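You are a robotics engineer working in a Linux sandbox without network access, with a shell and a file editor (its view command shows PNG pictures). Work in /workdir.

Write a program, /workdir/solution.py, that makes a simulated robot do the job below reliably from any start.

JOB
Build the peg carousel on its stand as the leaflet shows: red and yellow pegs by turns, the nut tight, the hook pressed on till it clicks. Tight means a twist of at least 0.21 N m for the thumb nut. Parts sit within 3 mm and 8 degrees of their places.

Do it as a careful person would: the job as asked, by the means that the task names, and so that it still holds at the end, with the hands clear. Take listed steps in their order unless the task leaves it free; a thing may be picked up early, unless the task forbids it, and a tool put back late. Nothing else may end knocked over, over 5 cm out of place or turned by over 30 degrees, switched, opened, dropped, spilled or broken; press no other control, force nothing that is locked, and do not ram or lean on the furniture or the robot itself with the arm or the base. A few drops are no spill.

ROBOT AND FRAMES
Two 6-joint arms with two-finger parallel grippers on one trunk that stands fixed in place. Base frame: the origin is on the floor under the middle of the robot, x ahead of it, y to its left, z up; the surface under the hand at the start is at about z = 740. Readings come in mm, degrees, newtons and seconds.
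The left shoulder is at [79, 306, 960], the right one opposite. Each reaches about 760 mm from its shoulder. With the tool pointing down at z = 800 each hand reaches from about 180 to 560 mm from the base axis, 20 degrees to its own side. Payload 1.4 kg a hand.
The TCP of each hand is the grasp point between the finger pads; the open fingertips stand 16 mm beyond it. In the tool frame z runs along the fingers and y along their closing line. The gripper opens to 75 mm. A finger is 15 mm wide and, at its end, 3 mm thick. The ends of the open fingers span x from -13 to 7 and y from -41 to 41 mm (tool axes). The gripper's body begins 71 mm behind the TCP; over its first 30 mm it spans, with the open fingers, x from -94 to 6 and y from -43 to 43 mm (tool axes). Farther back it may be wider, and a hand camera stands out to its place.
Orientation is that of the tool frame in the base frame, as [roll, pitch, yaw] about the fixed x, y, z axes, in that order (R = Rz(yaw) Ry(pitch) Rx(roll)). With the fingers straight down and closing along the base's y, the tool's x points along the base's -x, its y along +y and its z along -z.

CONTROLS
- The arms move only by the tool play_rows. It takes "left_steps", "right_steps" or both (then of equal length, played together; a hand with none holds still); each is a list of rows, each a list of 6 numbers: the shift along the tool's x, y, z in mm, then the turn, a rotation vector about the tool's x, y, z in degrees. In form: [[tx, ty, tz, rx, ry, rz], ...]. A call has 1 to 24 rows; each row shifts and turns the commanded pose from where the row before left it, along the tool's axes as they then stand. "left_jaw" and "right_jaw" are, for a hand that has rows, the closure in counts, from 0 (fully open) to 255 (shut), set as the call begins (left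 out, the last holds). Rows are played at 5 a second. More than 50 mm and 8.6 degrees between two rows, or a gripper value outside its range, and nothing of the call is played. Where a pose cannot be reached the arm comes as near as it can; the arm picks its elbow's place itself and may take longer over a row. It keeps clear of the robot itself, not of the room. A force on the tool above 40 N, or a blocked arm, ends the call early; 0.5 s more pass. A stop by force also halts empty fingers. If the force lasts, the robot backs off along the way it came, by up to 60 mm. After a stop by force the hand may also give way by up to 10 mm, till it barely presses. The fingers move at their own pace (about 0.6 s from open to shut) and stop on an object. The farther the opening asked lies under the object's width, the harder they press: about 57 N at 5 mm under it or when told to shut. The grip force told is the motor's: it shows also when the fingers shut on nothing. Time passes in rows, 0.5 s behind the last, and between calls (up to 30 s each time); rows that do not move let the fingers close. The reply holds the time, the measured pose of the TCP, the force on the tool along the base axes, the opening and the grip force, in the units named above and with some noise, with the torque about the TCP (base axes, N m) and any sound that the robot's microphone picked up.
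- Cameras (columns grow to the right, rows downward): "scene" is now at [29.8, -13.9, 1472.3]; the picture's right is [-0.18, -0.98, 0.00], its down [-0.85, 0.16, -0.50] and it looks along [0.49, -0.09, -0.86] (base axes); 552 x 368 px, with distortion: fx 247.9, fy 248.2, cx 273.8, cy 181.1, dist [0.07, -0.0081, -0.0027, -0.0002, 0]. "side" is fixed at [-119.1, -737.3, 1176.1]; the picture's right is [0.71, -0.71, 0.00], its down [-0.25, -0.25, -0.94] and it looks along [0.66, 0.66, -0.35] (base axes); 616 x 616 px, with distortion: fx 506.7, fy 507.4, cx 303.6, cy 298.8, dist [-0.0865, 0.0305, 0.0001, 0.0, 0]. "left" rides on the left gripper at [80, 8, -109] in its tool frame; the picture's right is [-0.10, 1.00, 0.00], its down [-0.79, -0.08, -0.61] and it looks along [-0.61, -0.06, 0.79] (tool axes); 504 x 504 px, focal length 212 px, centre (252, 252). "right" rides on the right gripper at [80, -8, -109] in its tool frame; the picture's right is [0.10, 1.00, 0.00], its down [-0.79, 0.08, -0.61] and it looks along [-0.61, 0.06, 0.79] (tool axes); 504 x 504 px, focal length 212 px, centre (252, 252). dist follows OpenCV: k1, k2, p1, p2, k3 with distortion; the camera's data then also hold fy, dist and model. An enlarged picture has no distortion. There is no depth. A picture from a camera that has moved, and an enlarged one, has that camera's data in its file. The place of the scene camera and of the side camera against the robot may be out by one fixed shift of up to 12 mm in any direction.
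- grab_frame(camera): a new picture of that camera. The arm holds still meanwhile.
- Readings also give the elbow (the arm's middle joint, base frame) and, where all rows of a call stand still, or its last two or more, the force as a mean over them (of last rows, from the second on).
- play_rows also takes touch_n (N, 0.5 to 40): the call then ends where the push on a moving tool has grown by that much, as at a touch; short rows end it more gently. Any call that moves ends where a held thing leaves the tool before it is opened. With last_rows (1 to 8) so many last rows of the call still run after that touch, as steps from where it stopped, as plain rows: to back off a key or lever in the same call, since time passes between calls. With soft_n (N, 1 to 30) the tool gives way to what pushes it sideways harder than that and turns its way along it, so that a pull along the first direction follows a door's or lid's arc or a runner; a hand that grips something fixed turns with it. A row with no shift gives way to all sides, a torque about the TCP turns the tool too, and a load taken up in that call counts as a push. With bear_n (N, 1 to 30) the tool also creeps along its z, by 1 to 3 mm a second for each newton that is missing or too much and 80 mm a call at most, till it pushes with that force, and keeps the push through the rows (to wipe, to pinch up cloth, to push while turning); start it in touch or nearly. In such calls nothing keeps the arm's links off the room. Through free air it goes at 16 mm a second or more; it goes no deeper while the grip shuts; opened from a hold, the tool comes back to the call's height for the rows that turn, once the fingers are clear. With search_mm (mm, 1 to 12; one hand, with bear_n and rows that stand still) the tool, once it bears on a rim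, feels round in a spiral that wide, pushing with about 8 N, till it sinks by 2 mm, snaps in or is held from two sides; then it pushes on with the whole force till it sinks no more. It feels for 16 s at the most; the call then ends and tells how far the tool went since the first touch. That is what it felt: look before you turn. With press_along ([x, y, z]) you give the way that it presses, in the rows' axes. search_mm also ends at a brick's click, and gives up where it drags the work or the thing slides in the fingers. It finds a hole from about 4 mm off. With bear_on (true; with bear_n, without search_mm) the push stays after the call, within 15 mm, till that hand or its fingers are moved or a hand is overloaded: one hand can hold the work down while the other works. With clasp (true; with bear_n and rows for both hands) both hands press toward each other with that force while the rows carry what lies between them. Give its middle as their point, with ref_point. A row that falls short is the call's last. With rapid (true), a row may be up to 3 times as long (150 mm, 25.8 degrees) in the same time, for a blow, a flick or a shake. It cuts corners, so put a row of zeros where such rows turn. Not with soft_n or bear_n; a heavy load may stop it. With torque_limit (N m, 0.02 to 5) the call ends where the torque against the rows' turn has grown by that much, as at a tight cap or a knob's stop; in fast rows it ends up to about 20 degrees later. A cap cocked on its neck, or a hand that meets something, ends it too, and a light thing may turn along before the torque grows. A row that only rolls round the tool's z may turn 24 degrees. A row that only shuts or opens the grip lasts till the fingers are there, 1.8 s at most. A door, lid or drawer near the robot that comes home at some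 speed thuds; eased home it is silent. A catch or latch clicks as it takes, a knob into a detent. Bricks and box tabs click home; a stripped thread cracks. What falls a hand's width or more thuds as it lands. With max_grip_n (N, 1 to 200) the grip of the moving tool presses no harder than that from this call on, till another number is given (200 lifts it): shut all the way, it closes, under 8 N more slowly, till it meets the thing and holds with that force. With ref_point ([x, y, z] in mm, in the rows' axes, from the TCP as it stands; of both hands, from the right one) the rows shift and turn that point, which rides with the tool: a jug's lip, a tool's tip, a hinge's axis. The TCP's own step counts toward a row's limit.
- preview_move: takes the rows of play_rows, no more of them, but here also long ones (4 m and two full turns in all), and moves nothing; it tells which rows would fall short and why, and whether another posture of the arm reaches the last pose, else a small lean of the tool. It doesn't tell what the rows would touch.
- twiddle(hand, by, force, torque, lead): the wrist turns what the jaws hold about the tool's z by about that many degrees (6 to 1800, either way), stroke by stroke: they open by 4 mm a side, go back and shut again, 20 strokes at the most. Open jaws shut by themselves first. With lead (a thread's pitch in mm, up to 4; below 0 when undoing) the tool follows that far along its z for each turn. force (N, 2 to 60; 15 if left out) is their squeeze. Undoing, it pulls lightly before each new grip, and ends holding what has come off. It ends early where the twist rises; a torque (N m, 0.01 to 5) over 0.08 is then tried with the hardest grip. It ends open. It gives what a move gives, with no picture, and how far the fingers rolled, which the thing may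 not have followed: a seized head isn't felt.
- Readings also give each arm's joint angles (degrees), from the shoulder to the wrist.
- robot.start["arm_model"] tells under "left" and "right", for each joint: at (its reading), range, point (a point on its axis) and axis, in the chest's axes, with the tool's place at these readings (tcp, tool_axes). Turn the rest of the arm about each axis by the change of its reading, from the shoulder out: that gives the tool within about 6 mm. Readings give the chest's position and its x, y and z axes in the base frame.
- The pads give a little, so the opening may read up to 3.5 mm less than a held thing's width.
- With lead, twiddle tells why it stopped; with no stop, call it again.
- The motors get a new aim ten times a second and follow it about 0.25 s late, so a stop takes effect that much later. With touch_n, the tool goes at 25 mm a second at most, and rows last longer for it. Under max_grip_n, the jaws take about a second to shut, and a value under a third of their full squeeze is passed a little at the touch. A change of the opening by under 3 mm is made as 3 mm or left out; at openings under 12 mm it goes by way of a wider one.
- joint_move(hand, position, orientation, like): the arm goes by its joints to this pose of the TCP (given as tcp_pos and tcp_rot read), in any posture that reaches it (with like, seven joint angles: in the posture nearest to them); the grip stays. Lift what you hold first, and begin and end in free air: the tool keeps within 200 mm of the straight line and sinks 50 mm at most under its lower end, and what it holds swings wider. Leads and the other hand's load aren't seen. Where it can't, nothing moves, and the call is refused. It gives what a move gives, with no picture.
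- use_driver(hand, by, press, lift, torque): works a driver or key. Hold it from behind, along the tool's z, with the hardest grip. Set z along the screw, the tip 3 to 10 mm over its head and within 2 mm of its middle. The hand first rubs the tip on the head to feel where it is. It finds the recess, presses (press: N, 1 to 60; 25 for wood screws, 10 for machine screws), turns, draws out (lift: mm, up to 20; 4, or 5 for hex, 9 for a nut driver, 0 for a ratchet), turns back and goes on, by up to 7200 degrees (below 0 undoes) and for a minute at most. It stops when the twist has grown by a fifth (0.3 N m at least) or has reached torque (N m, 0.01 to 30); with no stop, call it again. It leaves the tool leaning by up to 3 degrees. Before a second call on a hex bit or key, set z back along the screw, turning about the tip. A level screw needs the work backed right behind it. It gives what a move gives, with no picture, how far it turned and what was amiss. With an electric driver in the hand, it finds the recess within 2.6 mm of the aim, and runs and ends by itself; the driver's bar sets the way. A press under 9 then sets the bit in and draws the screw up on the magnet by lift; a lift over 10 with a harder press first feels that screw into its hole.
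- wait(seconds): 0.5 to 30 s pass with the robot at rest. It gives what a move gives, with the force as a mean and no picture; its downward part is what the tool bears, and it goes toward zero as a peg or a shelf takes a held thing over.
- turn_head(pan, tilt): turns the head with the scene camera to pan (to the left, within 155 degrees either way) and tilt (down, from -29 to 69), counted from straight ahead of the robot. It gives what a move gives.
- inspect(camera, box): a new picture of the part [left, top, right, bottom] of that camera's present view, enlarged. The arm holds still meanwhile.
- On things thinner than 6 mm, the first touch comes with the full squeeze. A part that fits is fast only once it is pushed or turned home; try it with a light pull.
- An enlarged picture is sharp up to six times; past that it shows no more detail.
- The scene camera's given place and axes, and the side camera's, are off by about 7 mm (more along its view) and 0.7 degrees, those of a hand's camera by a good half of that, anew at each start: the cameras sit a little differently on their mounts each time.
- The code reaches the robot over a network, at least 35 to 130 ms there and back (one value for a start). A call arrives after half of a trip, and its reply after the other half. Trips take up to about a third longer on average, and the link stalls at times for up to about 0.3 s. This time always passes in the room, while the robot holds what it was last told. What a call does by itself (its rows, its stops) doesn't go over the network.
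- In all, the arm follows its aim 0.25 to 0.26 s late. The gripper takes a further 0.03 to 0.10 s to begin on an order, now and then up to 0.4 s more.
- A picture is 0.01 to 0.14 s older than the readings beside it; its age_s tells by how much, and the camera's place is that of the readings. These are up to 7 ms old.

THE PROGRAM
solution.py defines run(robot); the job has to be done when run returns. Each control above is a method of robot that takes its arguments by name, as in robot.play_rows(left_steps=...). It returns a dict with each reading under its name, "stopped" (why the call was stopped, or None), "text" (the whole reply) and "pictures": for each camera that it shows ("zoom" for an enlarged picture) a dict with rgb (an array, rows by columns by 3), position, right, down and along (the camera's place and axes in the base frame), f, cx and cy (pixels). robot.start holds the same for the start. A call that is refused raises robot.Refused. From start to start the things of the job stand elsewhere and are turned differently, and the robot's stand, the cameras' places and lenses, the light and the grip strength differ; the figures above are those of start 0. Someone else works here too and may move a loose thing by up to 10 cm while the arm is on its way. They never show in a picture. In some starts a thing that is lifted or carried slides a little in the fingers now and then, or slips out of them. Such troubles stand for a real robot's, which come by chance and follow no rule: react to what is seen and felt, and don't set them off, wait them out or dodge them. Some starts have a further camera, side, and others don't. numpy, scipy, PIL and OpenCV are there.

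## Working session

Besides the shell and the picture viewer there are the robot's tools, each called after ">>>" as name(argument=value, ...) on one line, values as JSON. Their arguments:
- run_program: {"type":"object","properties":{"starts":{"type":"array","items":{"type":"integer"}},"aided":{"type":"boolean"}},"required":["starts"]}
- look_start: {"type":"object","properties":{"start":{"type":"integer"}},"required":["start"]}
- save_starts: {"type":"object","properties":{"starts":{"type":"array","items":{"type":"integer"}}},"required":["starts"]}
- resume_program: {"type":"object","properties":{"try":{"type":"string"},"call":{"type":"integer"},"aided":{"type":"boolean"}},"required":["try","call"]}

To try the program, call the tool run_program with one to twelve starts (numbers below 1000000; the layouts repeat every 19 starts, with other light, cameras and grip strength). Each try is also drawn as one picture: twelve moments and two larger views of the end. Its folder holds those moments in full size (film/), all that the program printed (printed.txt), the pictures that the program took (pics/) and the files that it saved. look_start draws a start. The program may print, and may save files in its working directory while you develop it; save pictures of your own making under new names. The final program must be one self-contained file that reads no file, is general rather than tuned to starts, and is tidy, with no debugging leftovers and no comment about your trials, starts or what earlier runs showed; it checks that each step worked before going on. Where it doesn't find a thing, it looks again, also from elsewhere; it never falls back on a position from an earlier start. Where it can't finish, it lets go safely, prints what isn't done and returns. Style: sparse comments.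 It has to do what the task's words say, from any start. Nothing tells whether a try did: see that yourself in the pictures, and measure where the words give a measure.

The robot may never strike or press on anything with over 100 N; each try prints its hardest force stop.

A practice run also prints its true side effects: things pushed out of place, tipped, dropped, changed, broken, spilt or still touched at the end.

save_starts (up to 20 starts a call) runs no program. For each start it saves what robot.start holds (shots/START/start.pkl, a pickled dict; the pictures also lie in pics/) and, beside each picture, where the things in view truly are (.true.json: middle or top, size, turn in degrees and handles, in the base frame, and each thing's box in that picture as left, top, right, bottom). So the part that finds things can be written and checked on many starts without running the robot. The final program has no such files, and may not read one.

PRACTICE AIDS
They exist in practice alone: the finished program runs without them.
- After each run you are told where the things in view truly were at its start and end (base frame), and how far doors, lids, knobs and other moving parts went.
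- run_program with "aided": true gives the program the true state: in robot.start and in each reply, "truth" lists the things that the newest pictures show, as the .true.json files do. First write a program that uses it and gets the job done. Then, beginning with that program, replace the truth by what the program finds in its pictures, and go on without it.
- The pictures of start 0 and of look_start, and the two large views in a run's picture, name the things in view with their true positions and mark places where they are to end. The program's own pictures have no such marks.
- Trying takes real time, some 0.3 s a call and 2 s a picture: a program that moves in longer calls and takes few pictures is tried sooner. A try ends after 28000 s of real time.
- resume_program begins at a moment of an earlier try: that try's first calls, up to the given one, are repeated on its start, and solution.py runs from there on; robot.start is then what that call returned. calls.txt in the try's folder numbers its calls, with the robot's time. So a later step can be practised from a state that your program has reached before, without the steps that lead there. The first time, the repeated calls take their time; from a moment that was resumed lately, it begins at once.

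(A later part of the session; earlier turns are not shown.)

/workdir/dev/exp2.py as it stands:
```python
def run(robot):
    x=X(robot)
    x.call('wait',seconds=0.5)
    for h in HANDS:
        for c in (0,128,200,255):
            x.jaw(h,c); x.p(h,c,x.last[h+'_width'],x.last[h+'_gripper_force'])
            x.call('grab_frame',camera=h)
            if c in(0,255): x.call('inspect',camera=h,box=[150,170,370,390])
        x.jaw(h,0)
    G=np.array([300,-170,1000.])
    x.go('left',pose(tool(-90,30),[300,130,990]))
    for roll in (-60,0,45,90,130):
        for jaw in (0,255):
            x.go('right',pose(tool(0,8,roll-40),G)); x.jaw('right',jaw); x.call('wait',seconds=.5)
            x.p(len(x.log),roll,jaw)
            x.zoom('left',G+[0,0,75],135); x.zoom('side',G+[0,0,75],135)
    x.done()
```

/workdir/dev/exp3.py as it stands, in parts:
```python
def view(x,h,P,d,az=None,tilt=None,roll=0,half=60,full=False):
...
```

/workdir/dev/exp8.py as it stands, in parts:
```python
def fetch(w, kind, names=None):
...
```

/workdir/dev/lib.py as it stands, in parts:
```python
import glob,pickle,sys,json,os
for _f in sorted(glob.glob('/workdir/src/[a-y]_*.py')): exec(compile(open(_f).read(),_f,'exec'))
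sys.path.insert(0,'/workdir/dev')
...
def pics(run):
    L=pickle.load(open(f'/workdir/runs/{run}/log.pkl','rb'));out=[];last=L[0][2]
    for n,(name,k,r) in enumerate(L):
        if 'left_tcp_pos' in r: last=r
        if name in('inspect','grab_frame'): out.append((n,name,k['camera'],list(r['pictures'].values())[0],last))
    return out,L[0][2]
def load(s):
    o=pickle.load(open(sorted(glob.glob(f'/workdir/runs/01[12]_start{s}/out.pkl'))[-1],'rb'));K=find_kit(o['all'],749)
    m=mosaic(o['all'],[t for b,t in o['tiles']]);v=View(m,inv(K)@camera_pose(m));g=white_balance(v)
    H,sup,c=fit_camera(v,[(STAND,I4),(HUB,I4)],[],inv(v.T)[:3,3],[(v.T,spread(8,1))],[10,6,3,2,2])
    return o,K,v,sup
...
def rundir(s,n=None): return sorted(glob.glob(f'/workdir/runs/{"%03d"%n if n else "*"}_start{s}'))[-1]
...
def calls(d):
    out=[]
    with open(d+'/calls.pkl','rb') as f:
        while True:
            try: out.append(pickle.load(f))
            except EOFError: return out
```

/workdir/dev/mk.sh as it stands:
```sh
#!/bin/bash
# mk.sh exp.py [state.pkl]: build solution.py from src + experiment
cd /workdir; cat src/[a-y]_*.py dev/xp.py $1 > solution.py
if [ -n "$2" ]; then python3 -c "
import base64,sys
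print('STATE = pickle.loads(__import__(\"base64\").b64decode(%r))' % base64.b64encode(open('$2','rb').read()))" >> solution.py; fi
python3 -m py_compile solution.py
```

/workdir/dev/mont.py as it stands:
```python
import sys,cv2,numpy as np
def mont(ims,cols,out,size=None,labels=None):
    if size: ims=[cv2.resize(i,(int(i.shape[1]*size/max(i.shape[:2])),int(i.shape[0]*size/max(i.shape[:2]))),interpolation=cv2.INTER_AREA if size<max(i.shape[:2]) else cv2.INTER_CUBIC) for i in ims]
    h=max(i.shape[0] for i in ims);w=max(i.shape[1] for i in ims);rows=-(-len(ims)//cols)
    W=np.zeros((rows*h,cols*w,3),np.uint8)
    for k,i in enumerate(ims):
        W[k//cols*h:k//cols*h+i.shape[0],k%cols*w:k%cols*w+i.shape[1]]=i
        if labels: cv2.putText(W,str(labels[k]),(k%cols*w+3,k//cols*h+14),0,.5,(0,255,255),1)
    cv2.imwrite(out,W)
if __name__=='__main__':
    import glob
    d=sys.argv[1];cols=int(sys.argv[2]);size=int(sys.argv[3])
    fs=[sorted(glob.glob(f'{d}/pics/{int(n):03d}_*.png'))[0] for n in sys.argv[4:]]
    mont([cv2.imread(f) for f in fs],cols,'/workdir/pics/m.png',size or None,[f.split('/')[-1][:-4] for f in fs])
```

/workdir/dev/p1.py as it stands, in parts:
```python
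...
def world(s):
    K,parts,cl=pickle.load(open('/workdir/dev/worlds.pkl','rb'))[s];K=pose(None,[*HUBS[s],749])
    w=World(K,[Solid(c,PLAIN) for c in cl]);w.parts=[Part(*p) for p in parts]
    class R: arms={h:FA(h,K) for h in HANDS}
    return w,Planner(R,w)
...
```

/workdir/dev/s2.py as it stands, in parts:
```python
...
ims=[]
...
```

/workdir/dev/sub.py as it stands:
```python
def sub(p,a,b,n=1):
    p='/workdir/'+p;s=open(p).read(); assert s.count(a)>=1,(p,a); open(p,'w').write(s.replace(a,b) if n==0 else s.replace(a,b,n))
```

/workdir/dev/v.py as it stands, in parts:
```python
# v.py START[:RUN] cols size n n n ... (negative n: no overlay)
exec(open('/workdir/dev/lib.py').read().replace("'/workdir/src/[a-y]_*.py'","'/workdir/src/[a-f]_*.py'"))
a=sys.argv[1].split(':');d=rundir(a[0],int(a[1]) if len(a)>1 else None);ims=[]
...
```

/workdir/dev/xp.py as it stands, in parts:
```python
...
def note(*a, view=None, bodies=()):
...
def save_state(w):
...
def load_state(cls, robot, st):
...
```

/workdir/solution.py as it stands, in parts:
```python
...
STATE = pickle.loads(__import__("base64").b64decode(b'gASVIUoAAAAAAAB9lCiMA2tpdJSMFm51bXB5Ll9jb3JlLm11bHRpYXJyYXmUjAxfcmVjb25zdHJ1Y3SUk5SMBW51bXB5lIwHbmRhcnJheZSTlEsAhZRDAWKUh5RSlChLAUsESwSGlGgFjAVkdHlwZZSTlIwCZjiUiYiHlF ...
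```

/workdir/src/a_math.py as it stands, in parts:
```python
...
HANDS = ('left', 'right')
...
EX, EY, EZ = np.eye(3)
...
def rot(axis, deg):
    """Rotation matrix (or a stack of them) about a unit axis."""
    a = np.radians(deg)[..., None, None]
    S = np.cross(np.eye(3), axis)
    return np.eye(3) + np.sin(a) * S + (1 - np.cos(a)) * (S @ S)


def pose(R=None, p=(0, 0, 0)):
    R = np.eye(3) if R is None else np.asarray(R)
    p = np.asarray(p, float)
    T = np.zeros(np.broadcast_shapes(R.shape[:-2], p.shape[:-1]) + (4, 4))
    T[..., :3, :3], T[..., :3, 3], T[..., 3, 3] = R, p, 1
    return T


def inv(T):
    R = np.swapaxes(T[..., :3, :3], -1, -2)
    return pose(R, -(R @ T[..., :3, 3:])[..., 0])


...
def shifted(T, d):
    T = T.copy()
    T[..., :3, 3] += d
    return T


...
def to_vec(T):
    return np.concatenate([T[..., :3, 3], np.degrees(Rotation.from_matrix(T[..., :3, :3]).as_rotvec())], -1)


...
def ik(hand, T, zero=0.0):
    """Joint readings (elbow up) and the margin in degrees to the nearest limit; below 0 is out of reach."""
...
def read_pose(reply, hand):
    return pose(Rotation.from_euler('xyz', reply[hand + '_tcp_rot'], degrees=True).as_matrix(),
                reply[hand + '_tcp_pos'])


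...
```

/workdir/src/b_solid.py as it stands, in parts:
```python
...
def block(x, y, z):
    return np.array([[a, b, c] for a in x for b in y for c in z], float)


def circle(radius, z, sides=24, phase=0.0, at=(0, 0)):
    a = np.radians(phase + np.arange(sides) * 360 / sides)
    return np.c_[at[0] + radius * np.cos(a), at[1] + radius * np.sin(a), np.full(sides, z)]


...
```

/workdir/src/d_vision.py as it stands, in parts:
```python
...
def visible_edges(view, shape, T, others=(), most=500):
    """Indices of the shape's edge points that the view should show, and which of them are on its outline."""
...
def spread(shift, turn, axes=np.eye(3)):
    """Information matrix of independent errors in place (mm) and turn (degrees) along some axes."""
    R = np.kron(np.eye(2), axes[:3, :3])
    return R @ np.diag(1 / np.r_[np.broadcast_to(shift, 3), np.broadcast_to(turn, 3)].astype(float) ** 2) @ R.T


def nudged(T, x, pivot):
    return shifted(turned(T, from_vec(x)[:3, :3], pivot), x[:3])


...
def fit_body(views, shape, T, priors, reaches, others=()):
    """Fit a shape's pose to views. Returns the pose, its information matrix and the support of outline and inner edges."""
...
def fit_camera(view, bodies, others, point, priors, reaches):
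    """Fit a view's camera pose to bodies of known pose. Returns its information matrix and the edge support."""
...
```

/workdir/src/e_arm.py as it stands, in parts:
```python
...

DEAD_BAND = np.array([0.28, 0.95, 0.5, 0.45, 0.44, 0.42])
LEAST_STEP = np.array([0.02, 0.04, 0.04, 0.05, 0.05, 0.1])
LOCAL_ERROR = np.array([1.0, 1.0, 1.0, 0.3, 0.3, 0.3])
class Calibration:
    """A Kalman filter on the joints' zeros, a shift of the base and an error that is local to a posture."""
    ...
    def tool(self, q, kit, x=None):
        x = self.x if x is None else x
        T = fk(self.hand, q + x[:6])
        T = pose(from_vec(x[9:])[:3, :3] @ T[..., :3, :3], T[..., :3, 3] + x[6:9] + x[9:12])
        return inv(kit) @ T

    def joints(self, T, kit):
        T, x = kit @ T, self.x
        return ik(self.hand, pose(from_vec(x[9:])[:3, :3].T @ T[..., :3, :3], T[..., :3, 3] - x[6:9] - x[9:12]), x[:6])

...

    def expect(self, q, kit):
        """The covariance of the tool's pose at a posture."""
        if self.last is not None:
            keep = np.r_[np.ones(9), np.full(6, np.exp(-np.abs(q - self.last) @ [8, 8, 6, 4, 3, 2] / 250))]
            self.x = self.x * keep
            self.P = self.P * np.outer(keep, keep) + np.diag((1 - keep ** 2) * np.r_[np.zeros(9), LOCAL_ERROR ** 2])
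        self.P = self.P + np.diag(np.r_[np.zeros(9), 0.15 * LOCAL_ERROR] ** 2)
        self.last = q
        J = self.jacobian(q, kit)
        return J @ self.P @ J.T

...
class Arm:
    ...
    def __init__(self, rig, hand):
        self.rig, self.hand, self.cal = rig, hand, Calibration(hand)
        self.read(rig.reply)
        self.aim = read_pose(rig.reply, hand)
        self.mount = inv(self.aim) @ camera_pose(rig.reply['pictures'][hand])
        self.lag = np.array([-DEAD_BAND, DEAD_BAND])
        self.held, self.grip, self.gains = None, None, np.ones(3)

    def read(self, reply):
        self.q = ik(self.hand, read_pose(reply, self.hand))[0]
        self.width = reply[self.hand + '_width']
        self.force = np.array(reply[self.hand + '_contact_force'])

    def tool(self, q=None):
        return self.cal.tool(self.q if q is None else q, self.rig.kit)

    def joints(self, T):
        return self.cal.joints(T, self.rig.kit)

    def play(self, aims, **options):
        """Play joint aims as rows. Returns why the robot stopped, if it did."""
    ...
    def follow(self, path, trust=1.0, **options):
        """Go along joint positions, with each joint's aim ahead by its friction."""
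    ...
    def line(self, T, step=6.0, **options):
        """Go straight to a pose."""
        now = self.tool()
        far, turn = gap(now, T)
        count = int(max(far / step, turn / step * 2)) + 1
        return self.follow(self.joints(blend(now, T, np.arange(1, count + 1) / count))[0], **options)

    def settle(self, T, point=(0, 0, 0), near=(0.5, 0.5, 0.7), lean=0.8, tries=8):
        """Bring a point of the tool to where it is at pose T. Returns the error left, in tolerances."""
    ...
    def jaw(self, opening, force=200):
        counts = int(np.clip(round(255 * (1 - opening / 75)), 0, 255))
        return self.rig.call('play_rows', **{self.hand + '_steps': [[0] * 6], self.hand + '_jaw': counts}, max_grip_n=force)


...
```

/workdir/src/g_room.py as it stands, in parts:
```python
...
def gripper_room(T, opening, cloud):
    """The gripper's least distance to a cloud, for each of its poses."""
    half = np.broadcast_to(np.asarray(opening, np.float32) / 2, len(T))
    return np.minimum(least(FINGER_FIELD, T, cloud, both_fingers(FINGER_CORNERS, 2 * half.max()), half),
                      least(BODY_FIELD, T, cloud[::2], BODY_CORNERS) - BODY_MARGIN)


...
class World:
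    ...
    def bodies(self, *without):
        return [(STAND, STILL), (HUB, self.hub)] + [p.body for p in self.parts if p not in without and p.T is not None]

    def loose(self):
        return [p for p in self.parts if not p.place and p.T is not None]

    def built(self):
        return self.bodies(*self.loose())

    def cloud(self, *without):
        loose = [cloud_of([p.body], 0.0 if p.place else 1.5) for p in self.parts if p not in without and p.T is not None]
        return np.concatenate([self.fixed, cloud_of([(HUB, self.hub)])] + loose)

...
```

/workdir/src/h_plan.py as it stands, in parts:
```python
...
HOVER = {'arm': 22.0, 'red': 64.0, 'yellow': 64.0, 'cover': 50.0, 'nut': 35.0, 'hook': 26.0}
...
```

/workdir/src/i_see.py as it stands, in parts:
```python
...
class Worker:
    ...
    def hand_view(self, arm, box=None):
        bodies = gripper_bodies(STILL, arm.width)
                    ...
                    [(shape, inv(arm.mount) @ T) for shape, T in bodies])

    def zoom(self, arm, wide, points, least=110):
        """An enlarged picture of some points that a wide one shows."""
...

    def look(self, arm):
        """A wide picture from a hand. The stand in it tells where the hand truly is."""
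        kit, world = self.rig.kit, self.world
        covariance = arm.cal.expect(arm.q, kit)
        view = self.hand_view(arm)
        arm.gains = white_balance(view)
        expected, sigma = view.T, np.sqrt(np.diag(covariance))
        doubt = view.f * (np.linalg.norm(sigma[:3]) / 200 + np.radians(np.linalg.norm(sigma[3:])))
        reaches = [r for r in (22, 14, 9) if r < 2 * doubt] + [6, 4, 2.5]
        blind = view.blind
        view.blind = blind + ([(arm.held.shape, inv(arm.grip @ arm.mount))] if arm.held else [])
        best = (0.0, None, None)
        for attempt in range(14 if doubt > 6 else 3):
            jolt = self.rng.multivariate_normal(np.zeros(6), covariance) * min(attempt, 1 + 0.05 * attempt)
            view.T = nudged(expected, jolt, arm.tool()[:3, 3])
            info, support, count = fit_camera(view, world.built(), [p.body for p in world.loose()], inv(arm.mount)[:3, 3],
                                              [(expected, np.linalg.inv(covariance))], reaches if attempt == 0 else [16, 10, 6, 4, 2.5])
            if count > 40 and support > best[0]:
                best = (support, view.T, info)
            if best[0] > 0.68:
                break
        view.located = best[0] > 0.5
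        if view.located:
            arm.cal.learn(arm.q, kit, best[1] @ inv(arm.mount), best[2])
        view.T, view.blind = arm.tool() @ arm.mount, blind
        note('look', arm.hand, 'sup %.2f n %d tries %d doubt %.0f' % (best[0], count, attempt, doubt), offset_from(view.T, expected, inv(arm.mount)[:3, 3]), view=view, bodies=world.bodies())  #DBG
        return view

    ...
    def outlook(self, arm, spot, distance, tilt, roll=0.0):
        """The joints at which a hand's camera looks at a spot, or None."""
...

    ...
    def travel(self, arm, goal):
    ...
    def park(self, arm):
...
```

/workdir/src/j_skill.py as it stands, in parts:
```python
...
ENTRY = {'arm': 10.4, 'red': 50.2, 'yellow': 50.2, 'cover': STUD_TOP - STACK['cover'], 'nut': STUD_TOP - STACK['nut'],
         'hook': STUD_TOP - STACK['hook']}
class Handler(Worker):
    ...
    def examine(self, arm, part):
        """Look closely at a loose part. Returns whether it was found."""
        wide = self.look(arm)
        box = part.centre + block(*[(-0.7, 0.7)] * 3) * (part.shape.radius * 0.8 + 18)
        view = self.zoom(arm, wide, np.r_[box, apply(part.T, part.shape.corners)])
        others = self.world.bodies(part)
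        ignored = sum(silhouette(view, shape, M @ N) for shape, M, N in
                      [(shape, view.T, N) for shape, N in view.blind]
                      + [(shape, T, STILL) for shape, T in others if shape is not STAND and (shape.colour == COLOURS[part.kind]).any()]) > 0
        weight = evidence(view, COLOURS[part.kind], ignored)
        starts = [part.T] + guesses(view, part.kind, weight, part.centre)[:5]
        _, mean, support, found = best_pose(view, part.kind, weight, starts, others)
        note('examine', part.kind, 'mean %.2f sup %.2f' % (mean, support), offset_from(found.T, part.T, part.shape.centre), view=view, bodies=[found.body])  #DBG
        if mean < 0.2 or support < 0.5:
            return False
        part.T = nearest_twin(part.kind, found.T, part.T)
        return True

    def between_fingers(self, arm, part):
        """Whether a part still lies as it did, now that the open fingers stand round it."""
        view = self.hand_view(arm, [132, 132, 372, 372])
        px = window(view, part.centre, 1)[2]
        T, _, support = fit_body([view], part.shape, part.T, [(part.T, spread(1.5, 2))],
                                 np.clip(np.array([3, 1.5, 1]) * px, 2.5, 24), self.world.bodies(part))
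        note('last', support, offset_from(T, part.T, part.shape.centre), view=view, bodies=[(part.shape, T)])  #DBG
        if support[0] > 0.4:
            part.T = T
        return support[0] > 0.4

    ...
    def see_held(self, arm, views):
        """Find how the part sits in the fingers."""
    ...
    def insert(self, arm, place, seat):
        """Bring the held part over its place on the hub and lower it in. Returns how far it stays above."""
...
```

```bash
cd /workdir; cat > dev/exp9.py <<'EOF'


def run(robot):
    try:
        w = load_state(Handler, robot, STATE)
        out = []
        for hand, tilt, roll in (('left', 5, 0), ('right', 35, 40)):
            arm = w.arms[hand]
            for t in (tilt, tilt + 8, tilt + 16):
                q = w.outlook(arm, np.array([-20, 0, 50.0]), 200, t, roll)
                if q is not None: break
            w.travel(arm, q)
            v = w.look(arm)
            q0 = ik(hand, arm.aim)[0]
            period = np.array([16, 22, 18, 14, 20, 12]); amp = np.array([0.9, 1.8, 1.3, 1.2, 1.2, 1.2])
            for n in range(44):
                ph = (n / period + 0.25) % 1
                arm.play([q0 + amp * (1 - 4 * np.abs(ph - 0.5))])
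                v = w.hand_view(arm)
                T0 = v.T
                H, s, c = fit_camera(v, w.world.built(), [p.body for p in w.world.loose()], np.array([0, 0, 150.]), [(T0, spread(20, 5))], [10, 6, 4, 2.5, 2.5])
                out.append(dict(hand=hand, aim=ik(hand, arm.aim)[0], q=arm.q, true=arm.joints(v.T @ inv(arm.mount))[0], s=s, F=arm.force))
            w.park(arm)
        pickle.dump(out, open('out.pkl', 'wb'))
    except Exception:
        note(traceback.format_exc())
EOF
dev/mk.sh dev/exp9.py runs/014_start5/state0254.pkl
```

```text
(no output)
```

>>> resume_program(try="014_start5", call=254)

```text
start 5: the program ran to its end; ended at 466 s after 184 calls; force stops 0; side effects: none; picture: runs/016_start5/film.png
truly, at the start (base frame, mm): carousel arm middle [325.0, 466.0, 763.0], turned -90.0 degrees; carousel arm middle [371.0, 466.0, 763.0], turned -90.0 degrees; carousel arm middle [512.0, 512.0, 762.0], turned -87.0 degrees; carousel arm middle [525.0, 357.0, 755.0], turned 1.0 degrees; carousel arm middle [356.0, 358.0, 755.0], turned 23.0 degrees; carousel arm middle [609.0, 548.0, 750.0], turned -100.0 degrees; hub cover middle [621.0, -96.0, 755.0], turned 118.0 degrees; red hanging peg middle [397.0, 50.0, 781.0], turned -35.0 degrees; red hanging peg middle [444.0, -56.0, 781.0], turned -56.0 degrees; red hanging peg middle [379.0, -138.0, 781.0], turned 116.0 degrees; yellow hanging peg middle [356.0, 54.0, 781.0], turned 149.0 degrees; yellow hanging peg middle [280.0, -63.0, 781.0], turned 1.0 degrees; yellow hanging peg middle [288.0, -134.0, 781.0], turned 13.0 degrees; thumb nut middle [513.0, 28.0, 754.0], turned 73.0 degrees; swivel hook middle [499.0, 76.0, 756.0], turned -20.0 degrees; carousel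 hub middle [460.0, 200.0, 828.0], turned -90.0 degrees
truly, at the end (base frame, mm): carousel arm middle [392.0, 160.0, 811.0], turned -150.0 degrees; carousel arm middle [392.0, 239.0, 811.0], turned 150.0 degrees; carousel arm middle [459.0, 278.0, 811.0], turned 90.0 degrees; carousel arm middle [528.0, 238.0, 811.0], turned 30.0 degrees; carousel arm middle [528.0, 160.0, 811.0], turned -30.0 degrees; carousel arm middle [460.0, 121.0, 811.0], turned -90.0 degrees; hub cover middle [622.0, -96.0, 755.0], turned 118.0 degrees; red hanging peg middle [397.0, 50.0, 781.0], turned -35.0 degrees; red hanging peg middle [444.0, -56.0, 781.0], turned -56.0 degrees; red hanging peg middle [379.0, -138.0, 781.0], turned 116.0 degrees; yellow hanging peg middle [356.0, 54.0, 781.0], turned 149.0 degrees; yellow hanging peg middle [280.0, -63.0, 781.0], turned 1.0 degrees; yellow hanging peg middle [288.0, -134.0, 781.0], turned 13.0 degrees; thumb nut middle [513.0, 28.0, 754.0], turned 73.0 degrees; swivel hook middle [499.0, 76.0, 757.0], turned -20.0 degrees
```

```bash
cd /workdir; cat $(ls -d runs/* | tail -1)/out.txt | cut -c1-200; cat > dev/plot.py <<'EOF'
import numpy as np,cv2
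def plot(series,size=(420,230),title=''):
    im=np.full((size[1],size[0],3),255,np.uint8)
    X=np.concatenate([np.asarray(s[0],float) for s in series]);Y=np.concatenate([np.asarray(s[1],float) for s in series])
    x0,x1,y0,y1=np.nanmin(X),np.nanmax(X),np.nanmin(Y),np.nanmax(Y)
    cols=[(200,0,0),(0,0,220),(0,150,0),(0,140,220),(160,0,160),(0,0,0)]
    for s,c in zip(series,cols):
        P=np.c_[45+(np.asarray(s[0])-x0)/(x1-x0+1e-9)*(size[0]-55),size[1]-20-(np.asarray(s[1])-y0)/(y1-y0+1e-9)*(size[1]-40)].astype(np.int32)
        if len(s)<3: cv2.polylines(im,[P],False,c,1,cv2.LINE_AA)
        for p in P: cv2.circle(im,tuple(int(a) for a in p),2,c,-1)
    for t,p in (('%.2f'%y1,(0,24)),('%.2f'%y0,(0,size[1]-20)),('%.2f'%x0,(40,size[1]-4)),('%.2f'%x1,(size[0]-50,size[1]-4)),(title,(60,12))): cv2.putText(im,t,p,0,0.4,(0,0,0),1,cv2.LINE_AA)
    return im
def grid(ims,cols,path='/workdir/pics/m.png'):
    while len(ims)%cols: ims.append(np.full_like(ims[0],255))
    cv2.imwrite(path,np.vstack([np.hstack(ims[i:i+cols]) for i in range(0,len(ims),cols)]))
EOF
python3 - <<'EOF'
import sys,pickle,glob;sys.path.insert(0,'/workdir/dev');from plot import *
o=pickle.load(open(sorted(glob.glob('/workdir/runs/*'))[-1]+'/out.pkl','rb'));ims=[]
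for h in ('left','right'):
    D={k:np.array([d[k] for d in o if d['hand']==h]) for k in ('aim','q','true','s')};print(D['q'][0],D['s'].min())
    for j in range(6):
        n=np.arange(len(D['q']));m=D['q'][:,j].mean()
        ims.append(plot([(n,D['aim'][:,j]-m),(n,D['q'][:,j]-m),(n,D['true'][:,j]-D['true'][:,j].mean())],(500,260),f'{h} J{j+1} aim blue, read red, true green'))
grid(ims,3)
EOF
```

```text
254 339s travel left 22 -80.0 [-14.   2. 110.  63.  -1.  -0.] 
256 345s look left sup 0.84 n 964 tries 0 doubt 4 [ 0.16 -0.37  0.64  0.07 -0.45 -0.06]  [v001]
344 394s travel left 23 0.0 [ 95. -10. 105.  80.   0.   0.] 
345 399s travel right 35 0.0 [ 60.  24. 107.  14.   5.  46.] 
348 408s look right sup 0.78 n 865 tries 0 doubt 4 [-0.05 -0.18 -0.81 -0.04  0.05  0.2 ]  [v002]
436 457s travel right 35 0.0 [-95. -10. 105.  80.   0.   0.] 
[-13.65484311   2.33807638 109.80819705  62.64922283  -0.45056932
   0.54292996] 0.8197081053164367
[ 59.61958225  23.80554417 107.56811579  13.51719241   4.53217181
  45.48508038] 0.76465532417148
```

View /workdir/pics/m.png

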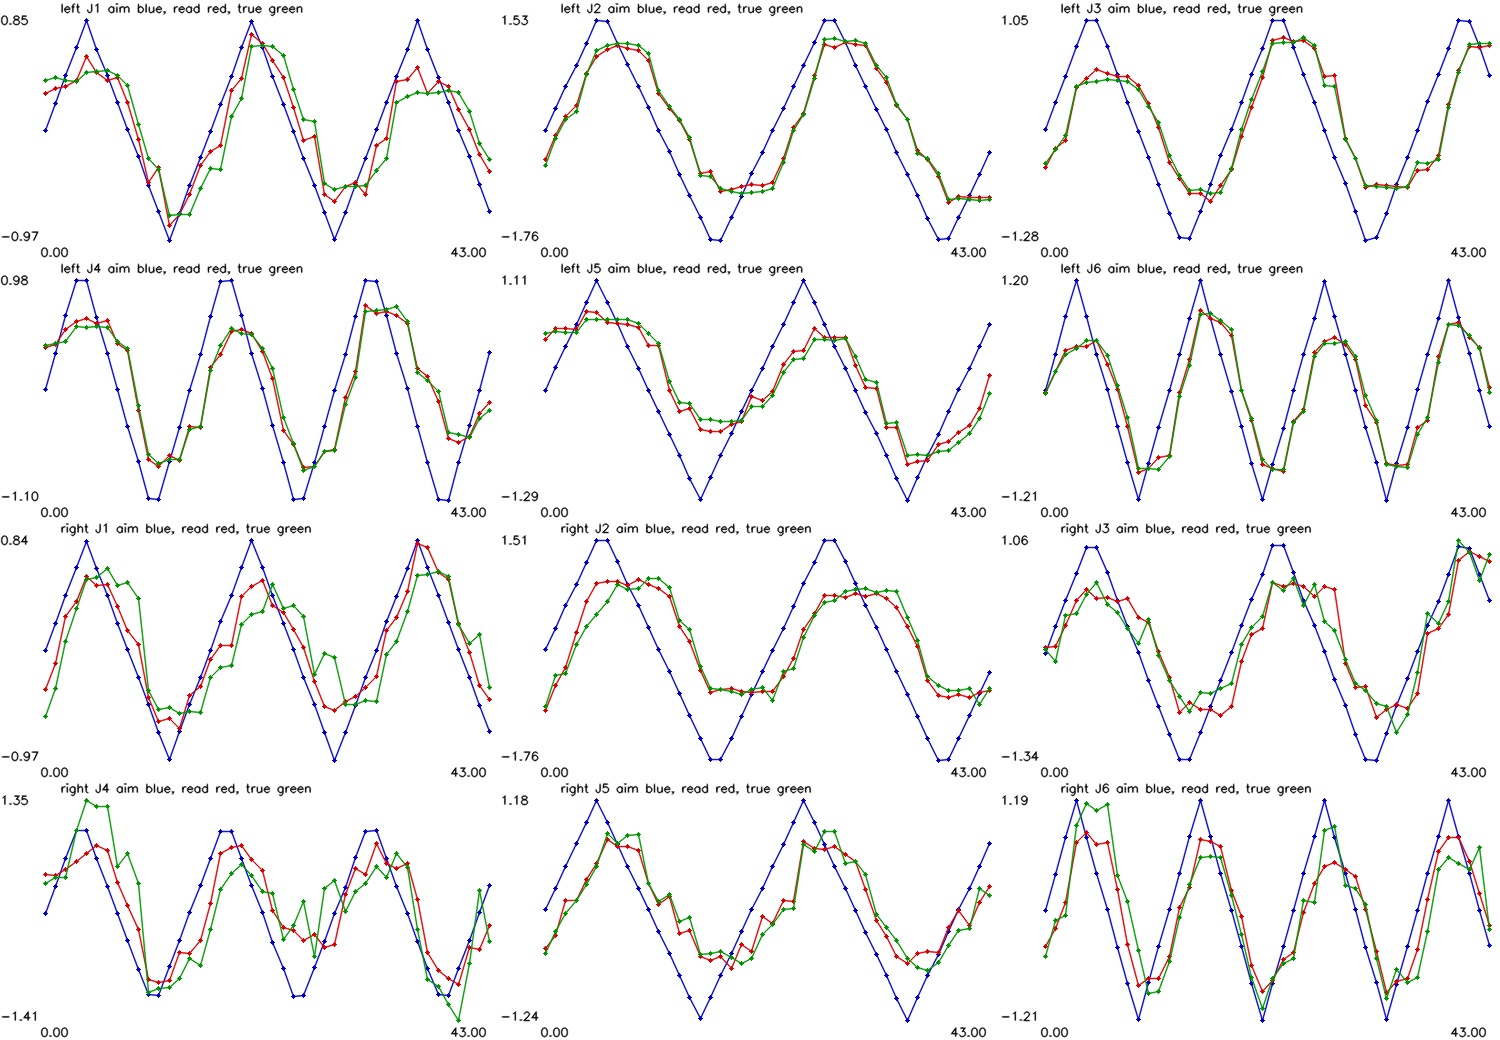

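```bash
cd /workdir; python3 - <<'EOF'
exec(open('/workdir/dev/sub.py').read())
sub('src/e_arm.py',"DEAD_BAND = np.array([0.28, 0.95, 0.5, 0.45, 0.44, 0.42])","DEAD_BAND = np.array([0.38, 0.85, 0.5, 0.45, 0.46, 0.42])\nBACKLASH = np.array([0.16, 0.03, 0.03, 0.02, 0.04, 0.02])")
sub('src/e_arm.py',"""        self.rig, self.hand, self.cal = rig, hand, Calibration(hand)
""","""        self.rig, self.hand, self.cal, self.q = rig, hand, Calibration(hand), np.zeros(6)
""")
sub('src/e_arm.py',"""        self.q = ik(self.hand, read_pose(reply, self.hand))[0]
""","""        motors = ik(self.hand, read_pose(reply, self.hand))[0]
        self.q = np.clip(self.q, motors - BACKLASH, motors + BACKLASH)
        self.moment = np.array(reply[self.hand + '_moment'])
""")
sub('src/e_arm.py',"""    def expect(self, q, kit):
        \"\"\"The covariance of the tool's pose at a posture.\"\"\"
""","""    def expect(self, q, kit, drift=0.2):
        \"\"\"The covariance of the tool's pose at a posture.\"\"\"
""")
sub('src/e_arm.py',"0.15 * LOCAL_ERROR","drift * LOCAL_ERROR")
s=open('/workdir/src/i_see.py').read()
a=s.index("        best = (0.0, None, None)");b=s.index("        view.located =")
s=s[:a]+"""        best = (0.0, None, None)
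        for attempt in range(14 if doubt > 12 else 5):
            if attempt == 1:
                covariance = arm.cal.expect(arm.q, kit, 2.0)
            jolt = self.rng.multivariate_normal(np.zeros(6), covariance) * (attempt > 1) * (1 + 0.05 * attempt)
            view.T = nudged(expected, jolt, arm.tool()[:3, 3])
            info, support, count = fit_camera(view, world.built(), [p.body for p in world.loose()], inv(arm.mount)[:3, 3],
                                              [(expected, np.linalg.inv(covariance))], reaches if attempt == 0 else [16, 10, 6, 4, 2.5])
            if count > 40 and support > best[0] - 0.02 * (attempt == 1):
                best = (support, view.T, info)
            if best[0] > 0.68 or (count < 30 and doubt < 12):
                break
"""+s[b:]
open('/workdir/src/i_see.py','w').write(s)
sub('src/j_skill.py',"""        view = self.hand_view(arm, [132, 132, 372, 372])
        px =""","""        view = self.hand_view(arm, [132, 132, 372, 372])
        others = self.world.bodies(part)
        shown, whole = (visible_edges(view, part.shape, part.T, hiding, 9999)[1].sum() for hiding in (others, ()))
        if shown < max(0.5 * whole, 12):
            return True
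        px =""")
sub('src/j_skill.py',"""2.5, 24), self.world.bodies(part))
        note('last'""","""2.5, 24), others)
        note('last'""")
sub('src/j_skill.py',"if mean < 0.2 or support < 0.5:","if mean < 0.2 or support < 0.45:")
EOF
python3 - <<'EOF'
p='/workdir/dev/exp8.py';s=open(p).read()
a=s.index("def run(robot)")
s=s[:a]+'''def run(robot):
    try:
        w = load_state(Handler, robot, STATE)
        arm, name, seat = fetch(w, 'nut')
        save_state(w)
        w.travel(arm, arm.joints(shifted(w.world.hub @ seat, EZ * HOVER['nut']) @ arm.grip)[0])
        v = w.look(arm)
        z = w.zoom(arm, v, np.array([[0, 0, 110]]) + block(*[(-25, 25)] * 3))
        w.see_held(arm, [v, z])
        save_state(w)
        target = w.world.hub @ seat @ arm.grip
        point = inv(arm.grip)[:3, 3]
        above = shifted(target, EZ * (ENTRY['nut'] + 2.5))
        arm.line(above, step=4)
        arm.settle(above, point, near=(0.3, 0.3, 0.8), lean=0.7)
        for dz in (-3, -6, -9, -12, -15, -19, -24):
            arm.line(shifted(target, EZ * (ENTRY['nut'] + dz)), step=1.5)
            note(dz, 'nut at', to_vec(arm.tool() @ inv(arm.grip)), arm.force, arm.moment)
        v = w.look(arm)
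        z = w.zoom(arm, v, np.array([[0, 0, 100]]) + block(*[(-25, 25)] * 3))
        w.see_held(arm, [v, z])
        note('nut at', to_vec(arm.tool() @ inv(arm.grip)), arm.tool()[:3, 2], arm.q)
        save_state(w)
    except Exception:
        note(traceback.format_exc())
'''
open(p,'w').write(s)
EOF
dev/mk.sh dev/exp8.py runs/015_start5/state0285.pkl; sed -n '283,287p' runs/015_start5/calls.txt; head -3 runs/015_start5/calls.txt
```

```text
283 381.3 s play_rows
284 383.4 s play_rows
285 383.5 s grab_frame
286 390.2 s play_rows
287 394.6 s play_rows
1 3.8 s play_rows
2 8.2 s play_rows
3 9.5 s turn_head
```

>>> resume_program(try="015_start5", call=285)

```text
start 5: the program ran to its end; ended at 434 s after 34 calls; force stops 0; side effects: pc nut is still touched; picture: runs/017_start5/film.png
truly, at the start (base frame, mm): carousel arm middle [325.0, 466.0, 763.0], turned -90.0 degrees; carousel arm middle [371.0, 466.0, 763.0], turned -90.0 degrees; carousel arm middle [512.0, 512.0, 762.0], turned -87.0 degrees; carousel arm middle [525.0, 357.0, 755.0], turned 1.0 degrees; carousel arm middle [356.0, 358.0, 755.0], turned 23.0 degrees; carousel arm middle [609.0, 548.0, 750.0], turned -100.0 degrees; hub cover middle [621.0, -96.0, 755.0], turned 118.0 degrees; red hanging peg middle [397.0, 50.0, 781.0], turned -35.0 degrees; red hanging peg middle [444.0, -56.0, 781.0], turned -56.0 degrees; red hanging peg middle [379.0, -138.0, 781.0], turned 116.0 degrees; yellow hanging peg middle [356.0, 54.0, 781.0], turned 149.0 degrees; yellow hanging peg middle [280.0, -63.0, 781.0], turned 1.0 degrees; yellow hanging peg middle [288.0, -134.0, 781.0], turned 13.0 degrees; thumb nut middle [513.0, 28.0, 754.0], turned 73.0 degrees; swivel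 hook middle [499.0, 76.0, 756.0], turned -20.0 degrees; carousel hub middle [460.0, 200.0, 828.0], turned -90.0 degrees
truly, at the end (base frame, mm): carousel arm middle [392.0, 161.0, 811.0], turned -149.0 degrees; carousel arm middle [392.0, 239.0, 811.0], turned 151.0 degrees; carousel arm middle [459.0, 279.0, 811.0], turned 91.0 degrees; carousel arm middle [528.0, 239.0, 811.0], turned 29.0 degrees; carousel arm middle [528.0, 160.0, 811.0], turned -31.0 degrees; carousel arm middle [460.0, 122.0, 811.0], turned -90.0 degrees; hub cover middle [460.0, 201.0, 830.0], turned 118.0 degrees; red hanging peg middle [397.0, 50.0, 781.0], turned -35.0 degrees; red hanging peg middle [444.0, -56.0, 781.0], turned -56.0 degrees; red hanging peg middle [379.0, -138.0, 781.0], turned 116.0 degrees; yellow hanging peg middle [356.0, 54.0, 781.0], turned 149.0 degrees; yellow hanging peg middle [280.0, -63.0, 781.0], turned 1.0 degrees; yellow hanging peg middle [288.0, -134.0, 781.0], turned 13.0 degrees; thumb nut middle [460.0, 200.0, 852.0], turned 119.0 degrees; swivel hook middle [499.0, 76.0, 757.0], turned -20.0 degrees; carousel hub middle [460.0, 200.0, 828.0], turned -90.0 degrees
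```

```bash
cd /workdir; cat $(ls -d runs/* | tail -1)/out.txt | cut -c1-200
```

```text
285 383s PLAN nut [  53. -172.    5.] left 1.0 3 
285 383s travel right 42 0.0 [-95. -10. 105.  80.   0.   0.] 
288 395s travel left 35 0.0 [-30.  60.  51.  57.   7.  29.] 
291 404s look left sup 0.85 n 748 tries 0 doubt 4 [-1.38  0.2  -1.31  0.69 -0.28  0.01]  [v001]
292 404s examine nut mean 0.58 sup 0.75 [ 0.32 -0.24 -0.25  0.05 -0.76 -0.28]  [v002]
296 409s last [0.7  0.59] [-0.57 -0.62  0.71 -0.13 -0.33  0.01]  [v003]
297 411s grip nut width 27.2 of 29.0 left 0.7 [ 1.1  -1.95 -0.37  0.01 -0.27 -0.17] 
298 413s STATE 298 
298 413s travel left 13 -0.5 [-14.  29.  88.  48.   0.   1.] 
300 416s look left sup 0.78 n 1235 tries 0 doubt 4 [-0.34 -0.75  0.66  0.08 -0.3  -0.22]  [v004]
301 416s held nut [0.98 0.66] [-0.61  0.02  0.4  -0.09  1.86  0.03]  [v005]
301 416s STATE 301 
311 426s -3 nut at [ -0.15  -0.43 110.25  -0.09  -0.06  45.  ] [0.3 0.2 1.1] [0.06 0.01 0.  ] 
312 427s -6 nut at [  0.62  -0.6  104.79  -0.02   0.02  44.97] [-0.3  0.5  2.5] [0.02 0.05 0.01] 
313 428s -9 nut at [  0.56  -0.58 102.64  -0.12  -0.11  44.97] [-1.1  1.7  1.6] [ 0.03  0.1  -0.03] 
314 429s -12 nut at [ 0.29 -0.52 99.53 -0.21 -0.23 44.98] [1.5 0.7 1.7] [0.01 0.09 0.02] 
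315 430s -15 nut at [ 0.09 -0.47 97.55 -0.15 -0.14 44.98] [-1.4  0.4  2.7] [0.03 0.18 0.  ] 
316 432s -19 nut at [ 0.56 -0.58 97.15 -0.2  -0.23 44.97] [ 0.8 -0.5  5.9] [-0.01  0.11  0.03] 
317 434s -24 nut at [ 0.59 -0.48 97.14 -0.18 -0.25 44.98] [-0.2  0.3  7.6] [-0.03  0.24  0.  ] 
318 434s look left sup 0.82 n 1147 tries 0 doubt 3 [ 0.51 -0.04  0.06  0.14 -0.06 -0.04]  [v006]
319 434s held nut [0.99 0.44] [-0.24 -0.04  0.19 -0.02  1.3   0.  ]  [v007]
319 434s nut at [ 1.05 -0.31 96.9   0.76  0.77 45.  ] [ 0.28 -0.08 -0.96] [-14.31  28.69  94.84  39.53  -0.14   1.08] 
319 434s STATE 319 
```

```bash
cd /workdir; python3 - <<'EOF'
exec(open('/workdir/dev/lib.py').read().replace("'/workdir/src/[a-y]_*.py'","'/workdir/src/[a-b]_*.py'").replace("SH=dict","#"))
for run in (15,17):
  C=calls(rundir(5,run));C=[c for c in C if 'left_tcp_pos' in c['r']]
  for a,b in zip(C,C[1:]):
    for h in HANDS:
        if h+'_jaw' in b['k']: print(b['n'],h,b['k'][h+'_jaw'],b['r'][h+'_width'],b['r'][h+'_gripper_force'],to_vec(inv(read_pose(a['r'],h))@read_pose(b['r'],h)),'%.1f'%(b['r']['time_s']-a['r']['time_s']))
print(C[-1]['r']['text'][:900])
EOF
cat > dev/exp10.py <<'EOF'


def run(robot):
    try:
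        w = load_state(Handler, robot, STATE)
        arm = w.arms['left']
        nut = arm.held
        hub = w.world.hub
        z = 97.1
        grip = arm.grip
        yaws = np.arange(-360, 360, 4.0)
        def tools(z, yaws): return hub @ pose(rot(EZ, yaws), [0, 0, z]) @ grip
        now = 45.0
        q, margin = arm.joints(tools(z, yaws))
        ok = (margin > 4)
        i = np.argmin(np.abs(yaws - now)); lo = hi = i
        while ok[lo - 1]: lo -= 1
        while ok[hi + 1]: hi += 1
        note('range', yaws[lo], yaws[hi], gripper_room(tools(88.4, yaws[lo:hi]), 29, w.world.cloud()).min())
        lo, hi = yaws[lo], yaws[hi]
        for n in range(16):
            ys = np.linspace(now, lo, int((now - lo) / 7) + 2)[1:]
            path = arm.joints(shifted(tools(z - 3, ys), -EZ * ((now - ys) / 360 * 1.5)[:, None]))[0]
            stopped = arm.follow(path, torque_limit=0.15, max_grip_n=12)
            T = arm.tool() @ inv(grip)
            note('stroke', n, stopped, to_vec(inv(hub) @ T), arm.force, arm.moment, arm.width)
            if stopped: break
            arm.jaw(40)
            arm.held = None
            ys = np.linspace(lo, hi, int((hi - lo) / 8) + 2)
            arm.follow(arm.joints(tools(z, ys))[0])
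            v = w.look(arm)
            zo = w.zoom(arm, v, np.array([[0, 0, 100]]) + block(*[(-18, 18)] * 3))
            X = hub @ pose(None, [0, 0, z])
            X, _, sup = fit_body([zo], nut.shape, X, [(X, spread([1, 1, 2], 1))], [12, 6, 4], w.world.built())
            note('nut', to_vec(inv(hub) @ X), sup, view=zo, bodies=[(nut.shape, X)])
            z, now = X[2, 3], hi
            arm.settle(tools(z, hi), near=(0.7, 0.7, 0.7), tries=3)
            arm.jaw(0, 12)
            arm.held = nut
            note('gripped', to_vec(inv(tools(z, hi)) @ arm.tool()), arm.width, arm.force, arm.moment)
            w.z, w.now = float(z), float(now)
            save_state(w)
        save_state(w)
    except Exception:
        note(traceback.format_exc())
EOF
dev/mk.sh dev/exp10.py runs/017_start5/state0319.pkl
```

```text
259 right 122 39.0 0.0 [-1.41  0.16  0.32  0.02 -0.4  -0.08] 2.0
266 right 255 28.9 37.4 [-0.16  0.43  0.2  -0.07  0.01 -0.07] 1.5
283 right 126 37.8 0.1 [-0.77  0.78 -1.31  0.02 -0.   -0.06] 1.4
288 left 41 62.5 0.1 [-0.18 -0.12  0.11 -0.09 -0.1   0.1 ] 1.3
293 left 88 49.5 0.0 [-1.64  0.58  0.44 -0.17 -0.4   0.1 ] 1.6
300 left 41 62.5 0.1 [ 0.18 -1.27  0.78  0.1   0.1  -0.  ] 2.8
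304 left 88 49.5 0.1 [-0.53  0.99 -0.38 -0.03 -0.2  -0.1 ] 1.6
309 left 41 62.5 0.1 [-0.27 -1.13  0.69  0.03 -0.    0.1 ] 2.7
288 left 41 62.5 0.0 [-0.18 -0.12  0.11 -0.09 -0.1   0.1 ] 1.0
293 left 88 49.5 0.0 [-0.67  0.33 -0.02 -0.2  -0.2  -0.  ] 1.8
297 left 255 27.2 32.2 [-1.64  0.1   1.16 -0.33 -0.4  -0.1 ] 2.2
time_s: 433.8
left_tcp_pos: [459.5, 199.6, 863.3]
left_tcp_rot: [179.5, 16.9, 164.6]
left_contact_force: [-0.2, 0.3, 7.6]
left_moment: [-0.03, 0.24, 0.0]
left_width: 27.2
left_gripper_force: 31.9
left_joint angles: [14.3, 28.8, 0.0, 94.8, 39.5, 90.1, -1.1]
left_elbow: [203.1, 264.0, 1191.1]
right_tcp_pos: [42.5, -497.3, 1015.8]
right_tcp_rot: [179.9, 5.4, 85.2]
right_contact_force: [-0.1, -1.9, 0.4]
right_moment: [-0.01, 0.06, 0.02]
right_width: 37.8
right_gripper_force: 0.1
right_joint angles: [-95.1, -10.9, 0.0, 105.5, 79.9, 89.9, -0.2]
right_elbow: [63.0, -270.0, 1219.0]
left joints allow a turn about the tool's z of: [120.0, -120.0]
chest position: [-0.1, 0.0, 960.2]
chest axes: [[1.0, 0.0, 0.0001], [0.0, 1.0, 0.0], [-0.0001, 0.0, 1.0]]
head pan, tilt: [0.0, 57.0]
```

>>> resume_program(try="017_start5", call=319)

```text
start 5: the program ran to its end; ended at 662 s after 104 calls; force stops 0; side effects: pc cover is still touched; pc nut is still touched; picture: runs/018_start5/film.png
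truly, at the start (base frame, mm): carousel arm middle [325.0, 466.0, 763.0], turned -90.0 degrees; carousel arm middle [371.0, 466.0, 763.0], turned -90.0 degrees; carousel arm middle [512.0, 512.0, 762.0], turned -87.0 degrees; carousel arm middle [525.0, 357.0, 755.0], turned 1.0 degrees; carousel arm middle [356.0, 358.0, 755.0], turned 23.0 degrees; carousel arm middle [609.0, 548.0, 750.0], turned -100.0 degrees; hub cover middle [621.0, -96.0, 755.0], turned 118.0 degrees; red hanging peg middle [397.0, 50.0, 781.0], turned -35.0 degrees; red hanging peg middle [444.0, -56.0, 781.0], turned -56.0 degrees; red hanging peg middle [379.0, -138.0, 781.0], turned 116.0 degrees; yellow hanging peg middle [356.0, 54.0, 781.0], turned 149.0 degrees; yellow hanging peg middle [280.0, -63.0, 781.0], turned 1.0 degrees; yellow hanging peg middle [288.0, -134.0, 781.0], turned 13.0 degrees; thumb nut middle [513.0, 28.0, 754.0], turned 73.0 degrees; swivel hook middle [499.0, 76.0, 756.0], turned -20.0 degrees; carousel hub middle [460.0, 200.0, 828.0], turned -90.0 degrees
truly, at the end (base frame, mm): carousel arm middle [392.0, 161.0, 811.0], turned -150.0 degrees; carousel arm middle [392.0, 240.0, 811.0], turned 150.0 degrees; carousel arm middle [461.0, 279.0, 811.0], turned 90.0 degrees; carousel arm middle [529.0, 238.0, 811.0], turned 30.0 degrees; carousel arm middle [527.0, 160.0, 811.0], turned -31.0 degrees; carousel arm middle [460.0, 121.0, 811.0], turned -90.0 degrees; hub cover middle [461.0, 200.0, 830.0], turned 98.0 degrees; red hanging peg middle [397.0, 50.0, 781.0], turned -35.0 degrees; red hanging peg middle [444.0, -56.0, 781.0], turned -56.0 degrees; red hanging peg middle [379.0, -138.0, 781.0], turned 116.0 degrees; yellow hanging peg middle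 [356.0, 54.0, 781.0], turned 149.0 degrees; yellow hanging peg middle [280.0, -63.0, 781.0], turned 1.0 degrees; yellow hanging peg middle [288.0, -134.0, 781.0], turned 13.0 degrees; thumb nut middle [460.0, 200.0, 843.0], turned 111.0 degrees; swivel hook middle [499.0, 76.0, 757.0], turned -20.0 degrees; carousel hub middle [460.0, 200.0, 828.0], turned -92.0 degrees
```

```bash
cd /workdir; cat $(ls -d runs/* | tail -1)/out.txt | cut -c1-200
```

```text
319 434s range -64.0 156.0 1.399999976158142 
320 438s stroke 0 None [ -0.77  -1.63  96.57  -0.25   0.01 -63.98] [-6.3  1.4  2.2] [-0.07 -0.05  0.09] 27.6 
324 447s look left sup 0.75 n 1195 tries 0 doubt 4 [ 0.07 -0.79  0.03  0.03 -0.34 -0.12]  [v001]
325 447s nut [ 0.22  1.11 96.96 -0.03  0.04 -0.  ] [0.65 0.3 ]  [v002]
327 450s gripped [ 0.62 -0.21 -2.59  0.18  0.12 -0.07] 28.1 [1.3 0.2 0. ] [ 0.03 -0.01  0.  ] 
327 450s STATE 327 
329 461s stroke 1 None [ -0.31  -0.2   96.35   0.3   -0.19 -63.74] [-3.1  0.3  1.6] [-0.11 -0.02  0.12] 27.6 
333 470s look left sup 0.76 n 1179 tries 0 doubt 2 [ 0.33  0.03  0.18  0.01 -0.06  0.1 ]  [v003]
334 470s nut [ 0.2   0.83 96.19 -0.95  0.11  0.  ] [0.82 0.23]  [v004]
338 474s gripped [ 1.49 -0.78  1.36 -0.07 -0.04  0.08] 28.3 [0.2 0.4 0.6] [-0.08  0.03  0.03] 
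338 474s STATE 338 
340 484s stroke 2 None [ -0.47  -1.06  92.87   0.02  -0.11 -63.86] [-3.3  2.   0.1] [-0.02  0.03  0.11] 28.3 
344 492s look left sup 0.73 n 1204 tries 0 doubt 1 [-0.11 -0.35 -0.07 -0.   -0.04 -0.01]  [v005]
345 492s nut [ 0.15  0.87 95.35 -0.14  0.02  0.  ] [0.61 0.3 ]  [v006]
347 495s gripped [ 0.88 -0.38  0.17 -0.02  0.04 -0.29] 28.2 [ 2.1 -0.3 -0.5] [ 0.02 -0.01  0.03] 
347 495s STATE 347 
349 505s stroke 3 None [ -0.41  -0.47  92.38   0.15   0.06 -63.82] [-5.5  1.4  0.5] [-0.11 -0.11  0.1 ] 28.2 
353 513s look left sup 0.77 n 1200 tries 0 doubt 1 [ 0.08  0.34  0.29  0.05 -0.03  0.09]  [v007]
354 513s nut [ 0.08  0.62 94.3  -0.01 -0.02  0.  ] [0.63 0.31]  [v008]
358 518s gripped [-0.86  0.05  0.57  0.24 -0.35 -0.12] 27.7 [ 3.4 -1.1 -0.4] [ 0.01  0.   -0.01] 
358 518s STATE 358 
360 527s stroke 4 None [ -0.93  -1.31  92.58  -0.01  -0.02 -63.68] [-1.4  0.3 -0.4] [-0.05  0.01  0.1 ] 27.6 
364 535s look left sup 0.71 n 1187 tries 0 doubt 1 [-0.05 -0.75 -0.38 -0.03  0.   -0.03]  [v009]
365 535s nut [ 0.04  0.79 93.79 -0.37 -0.1  -0.01] [0.53 0.28]  [v010]
369 540s gripped [ 0.6  -0.49  1.43  0.   -0.1  -0.06] 28.2 [-1.   0.6  2.4] [ 0.   -0.04  0.03] 
369 540s STATE 369 
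371 549s stroke 5 None [ -0.5   -2.02  90.69   0.05  -0.13 -63.85] [0.4 0.1 0.7] [-0.09 -0.07  0.15] 27.9 
375 557s look left sup 0.75 n 1230 tries 0 doubt 1 [-0.31  0.01  0.08  0.01  0.01  0.02]  [v011]
376 557s nut [ 0.31  0.6  92.69 -0.2  -0.09 -0.01] [0.6 0.3]  [v012]
380 562s gripped [-0.15  0.09  1.49 -0.05 -0.22 -0.06] 28.2 [1.6 0.2 0.7] [0.02 0.1  0.  ] 
380 562s STATE 380 
382 572s stroke 6 None [ -2.07  -2.94  89.71  -0.47   0.11 -63.95] [-5.7  0.4  0.7] [-0.07 -0.03  0.09] 28.2 
386 581s look left sup 0.76 n 1190 tries 0 doubt 1 [ 0.17  0.01  0.18 -0.01 -0.07  0.03]  [v013]
387 581s nut [ 0.03  0.82 91.53 -0.15 -0.03 -0.  ] [0.6  0.37]  [v014]
391 586s gripped [-0.61 -0.33  1.01  0.1  -0.21 -0.04] 27.9 [-0.4 -0.2  0.2] [0.   0.02 0.02] 
391 586s STATE 391 
393 595s stroke 7 None [ -1.81  -1.98  89.08  -0.34   0.15 -63.94] [-4.1  1.3  1.2] [0.01 0.02 0.06] 27.9 
397 604s look left sup 0.73 n 1166 tries 0 doubt 1 [-0.14 -0.28 -0.03 -0.01 -0.03 -0.04]  [v015]
398 604s nut [ 0.12  0.95 90.59 -0.13 -0.01 -0.  ] [0.6  0.37]  [v016]
401 608s gripped [ 0.01  0.23 -0.1  -0.18 -0.09 -0.18] 27.6 [-2.6 -0.5  1.2] [ 0.03 -0.08  0.  ] 
401 608s STATE 401 
403 619s stroke 8 None [ -1.52  -1.96  89.04  -0.35   0.02 -63.86] [-7.4  1.2  0. ] [ 0.02 -0.07  0.13] 27.6 
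407 628s look left sup 0.71 n 1171 tries 0 doubt 1 [ 0.28  0.21  0.16  0.1  -0.01  0.02]  [v017]
408 628s nut [-0.28  0.37 89.48  0.05  0.04 -0.  ] [0.62 0.37]  [v018]
411 632s gripped [ 0.42 -0.27  0.22  0.02  0.1  -0.01] 28.3 [1.6 0.1 2. ] [ 0.01 -0.06  0.02] 
411 632s STATE 411 
413 642s stroke 9 None [ -0.96  -1.23  87.89  -0.15   0.18 -63.61] [-5.3  1.8  0.4] [-0.04  0.    0.04] 28.2 
417 651s look left sup 0.78 n 1167 tries 0 doubt 1 [ 0.1  -0.05 -0.03 -0.01 -0.02  0.01]  [v019]
418 651s nut [ 0.13  0.6  89.04 -0.1  -0.13 -0.  ] [0.6  0.37]  [v020]
422 656s gripped [ 0.63 -0.37  0.57  0.06  0.    0.01] 28.2 [-0.6 -0.1  1.5] [ 0.01 -0.02 -0.02] 
422 656s STATE 422 
423 662s !! play_rows stopped in row 20 (left hand): the torque grew by the amount asked; the commanded pose is now the measured one [] 
423 662s stroke 10 stopped in row 20 (left hand): the torque grew by the amount asked; the commanded pose is now the measured one [ 1.31 -1.93 88.7  -0.66 -0.34 33.27] [ 0.8 -0.8  0. ] [0.04 0.03 0.01
423 662s STATE 423 
```

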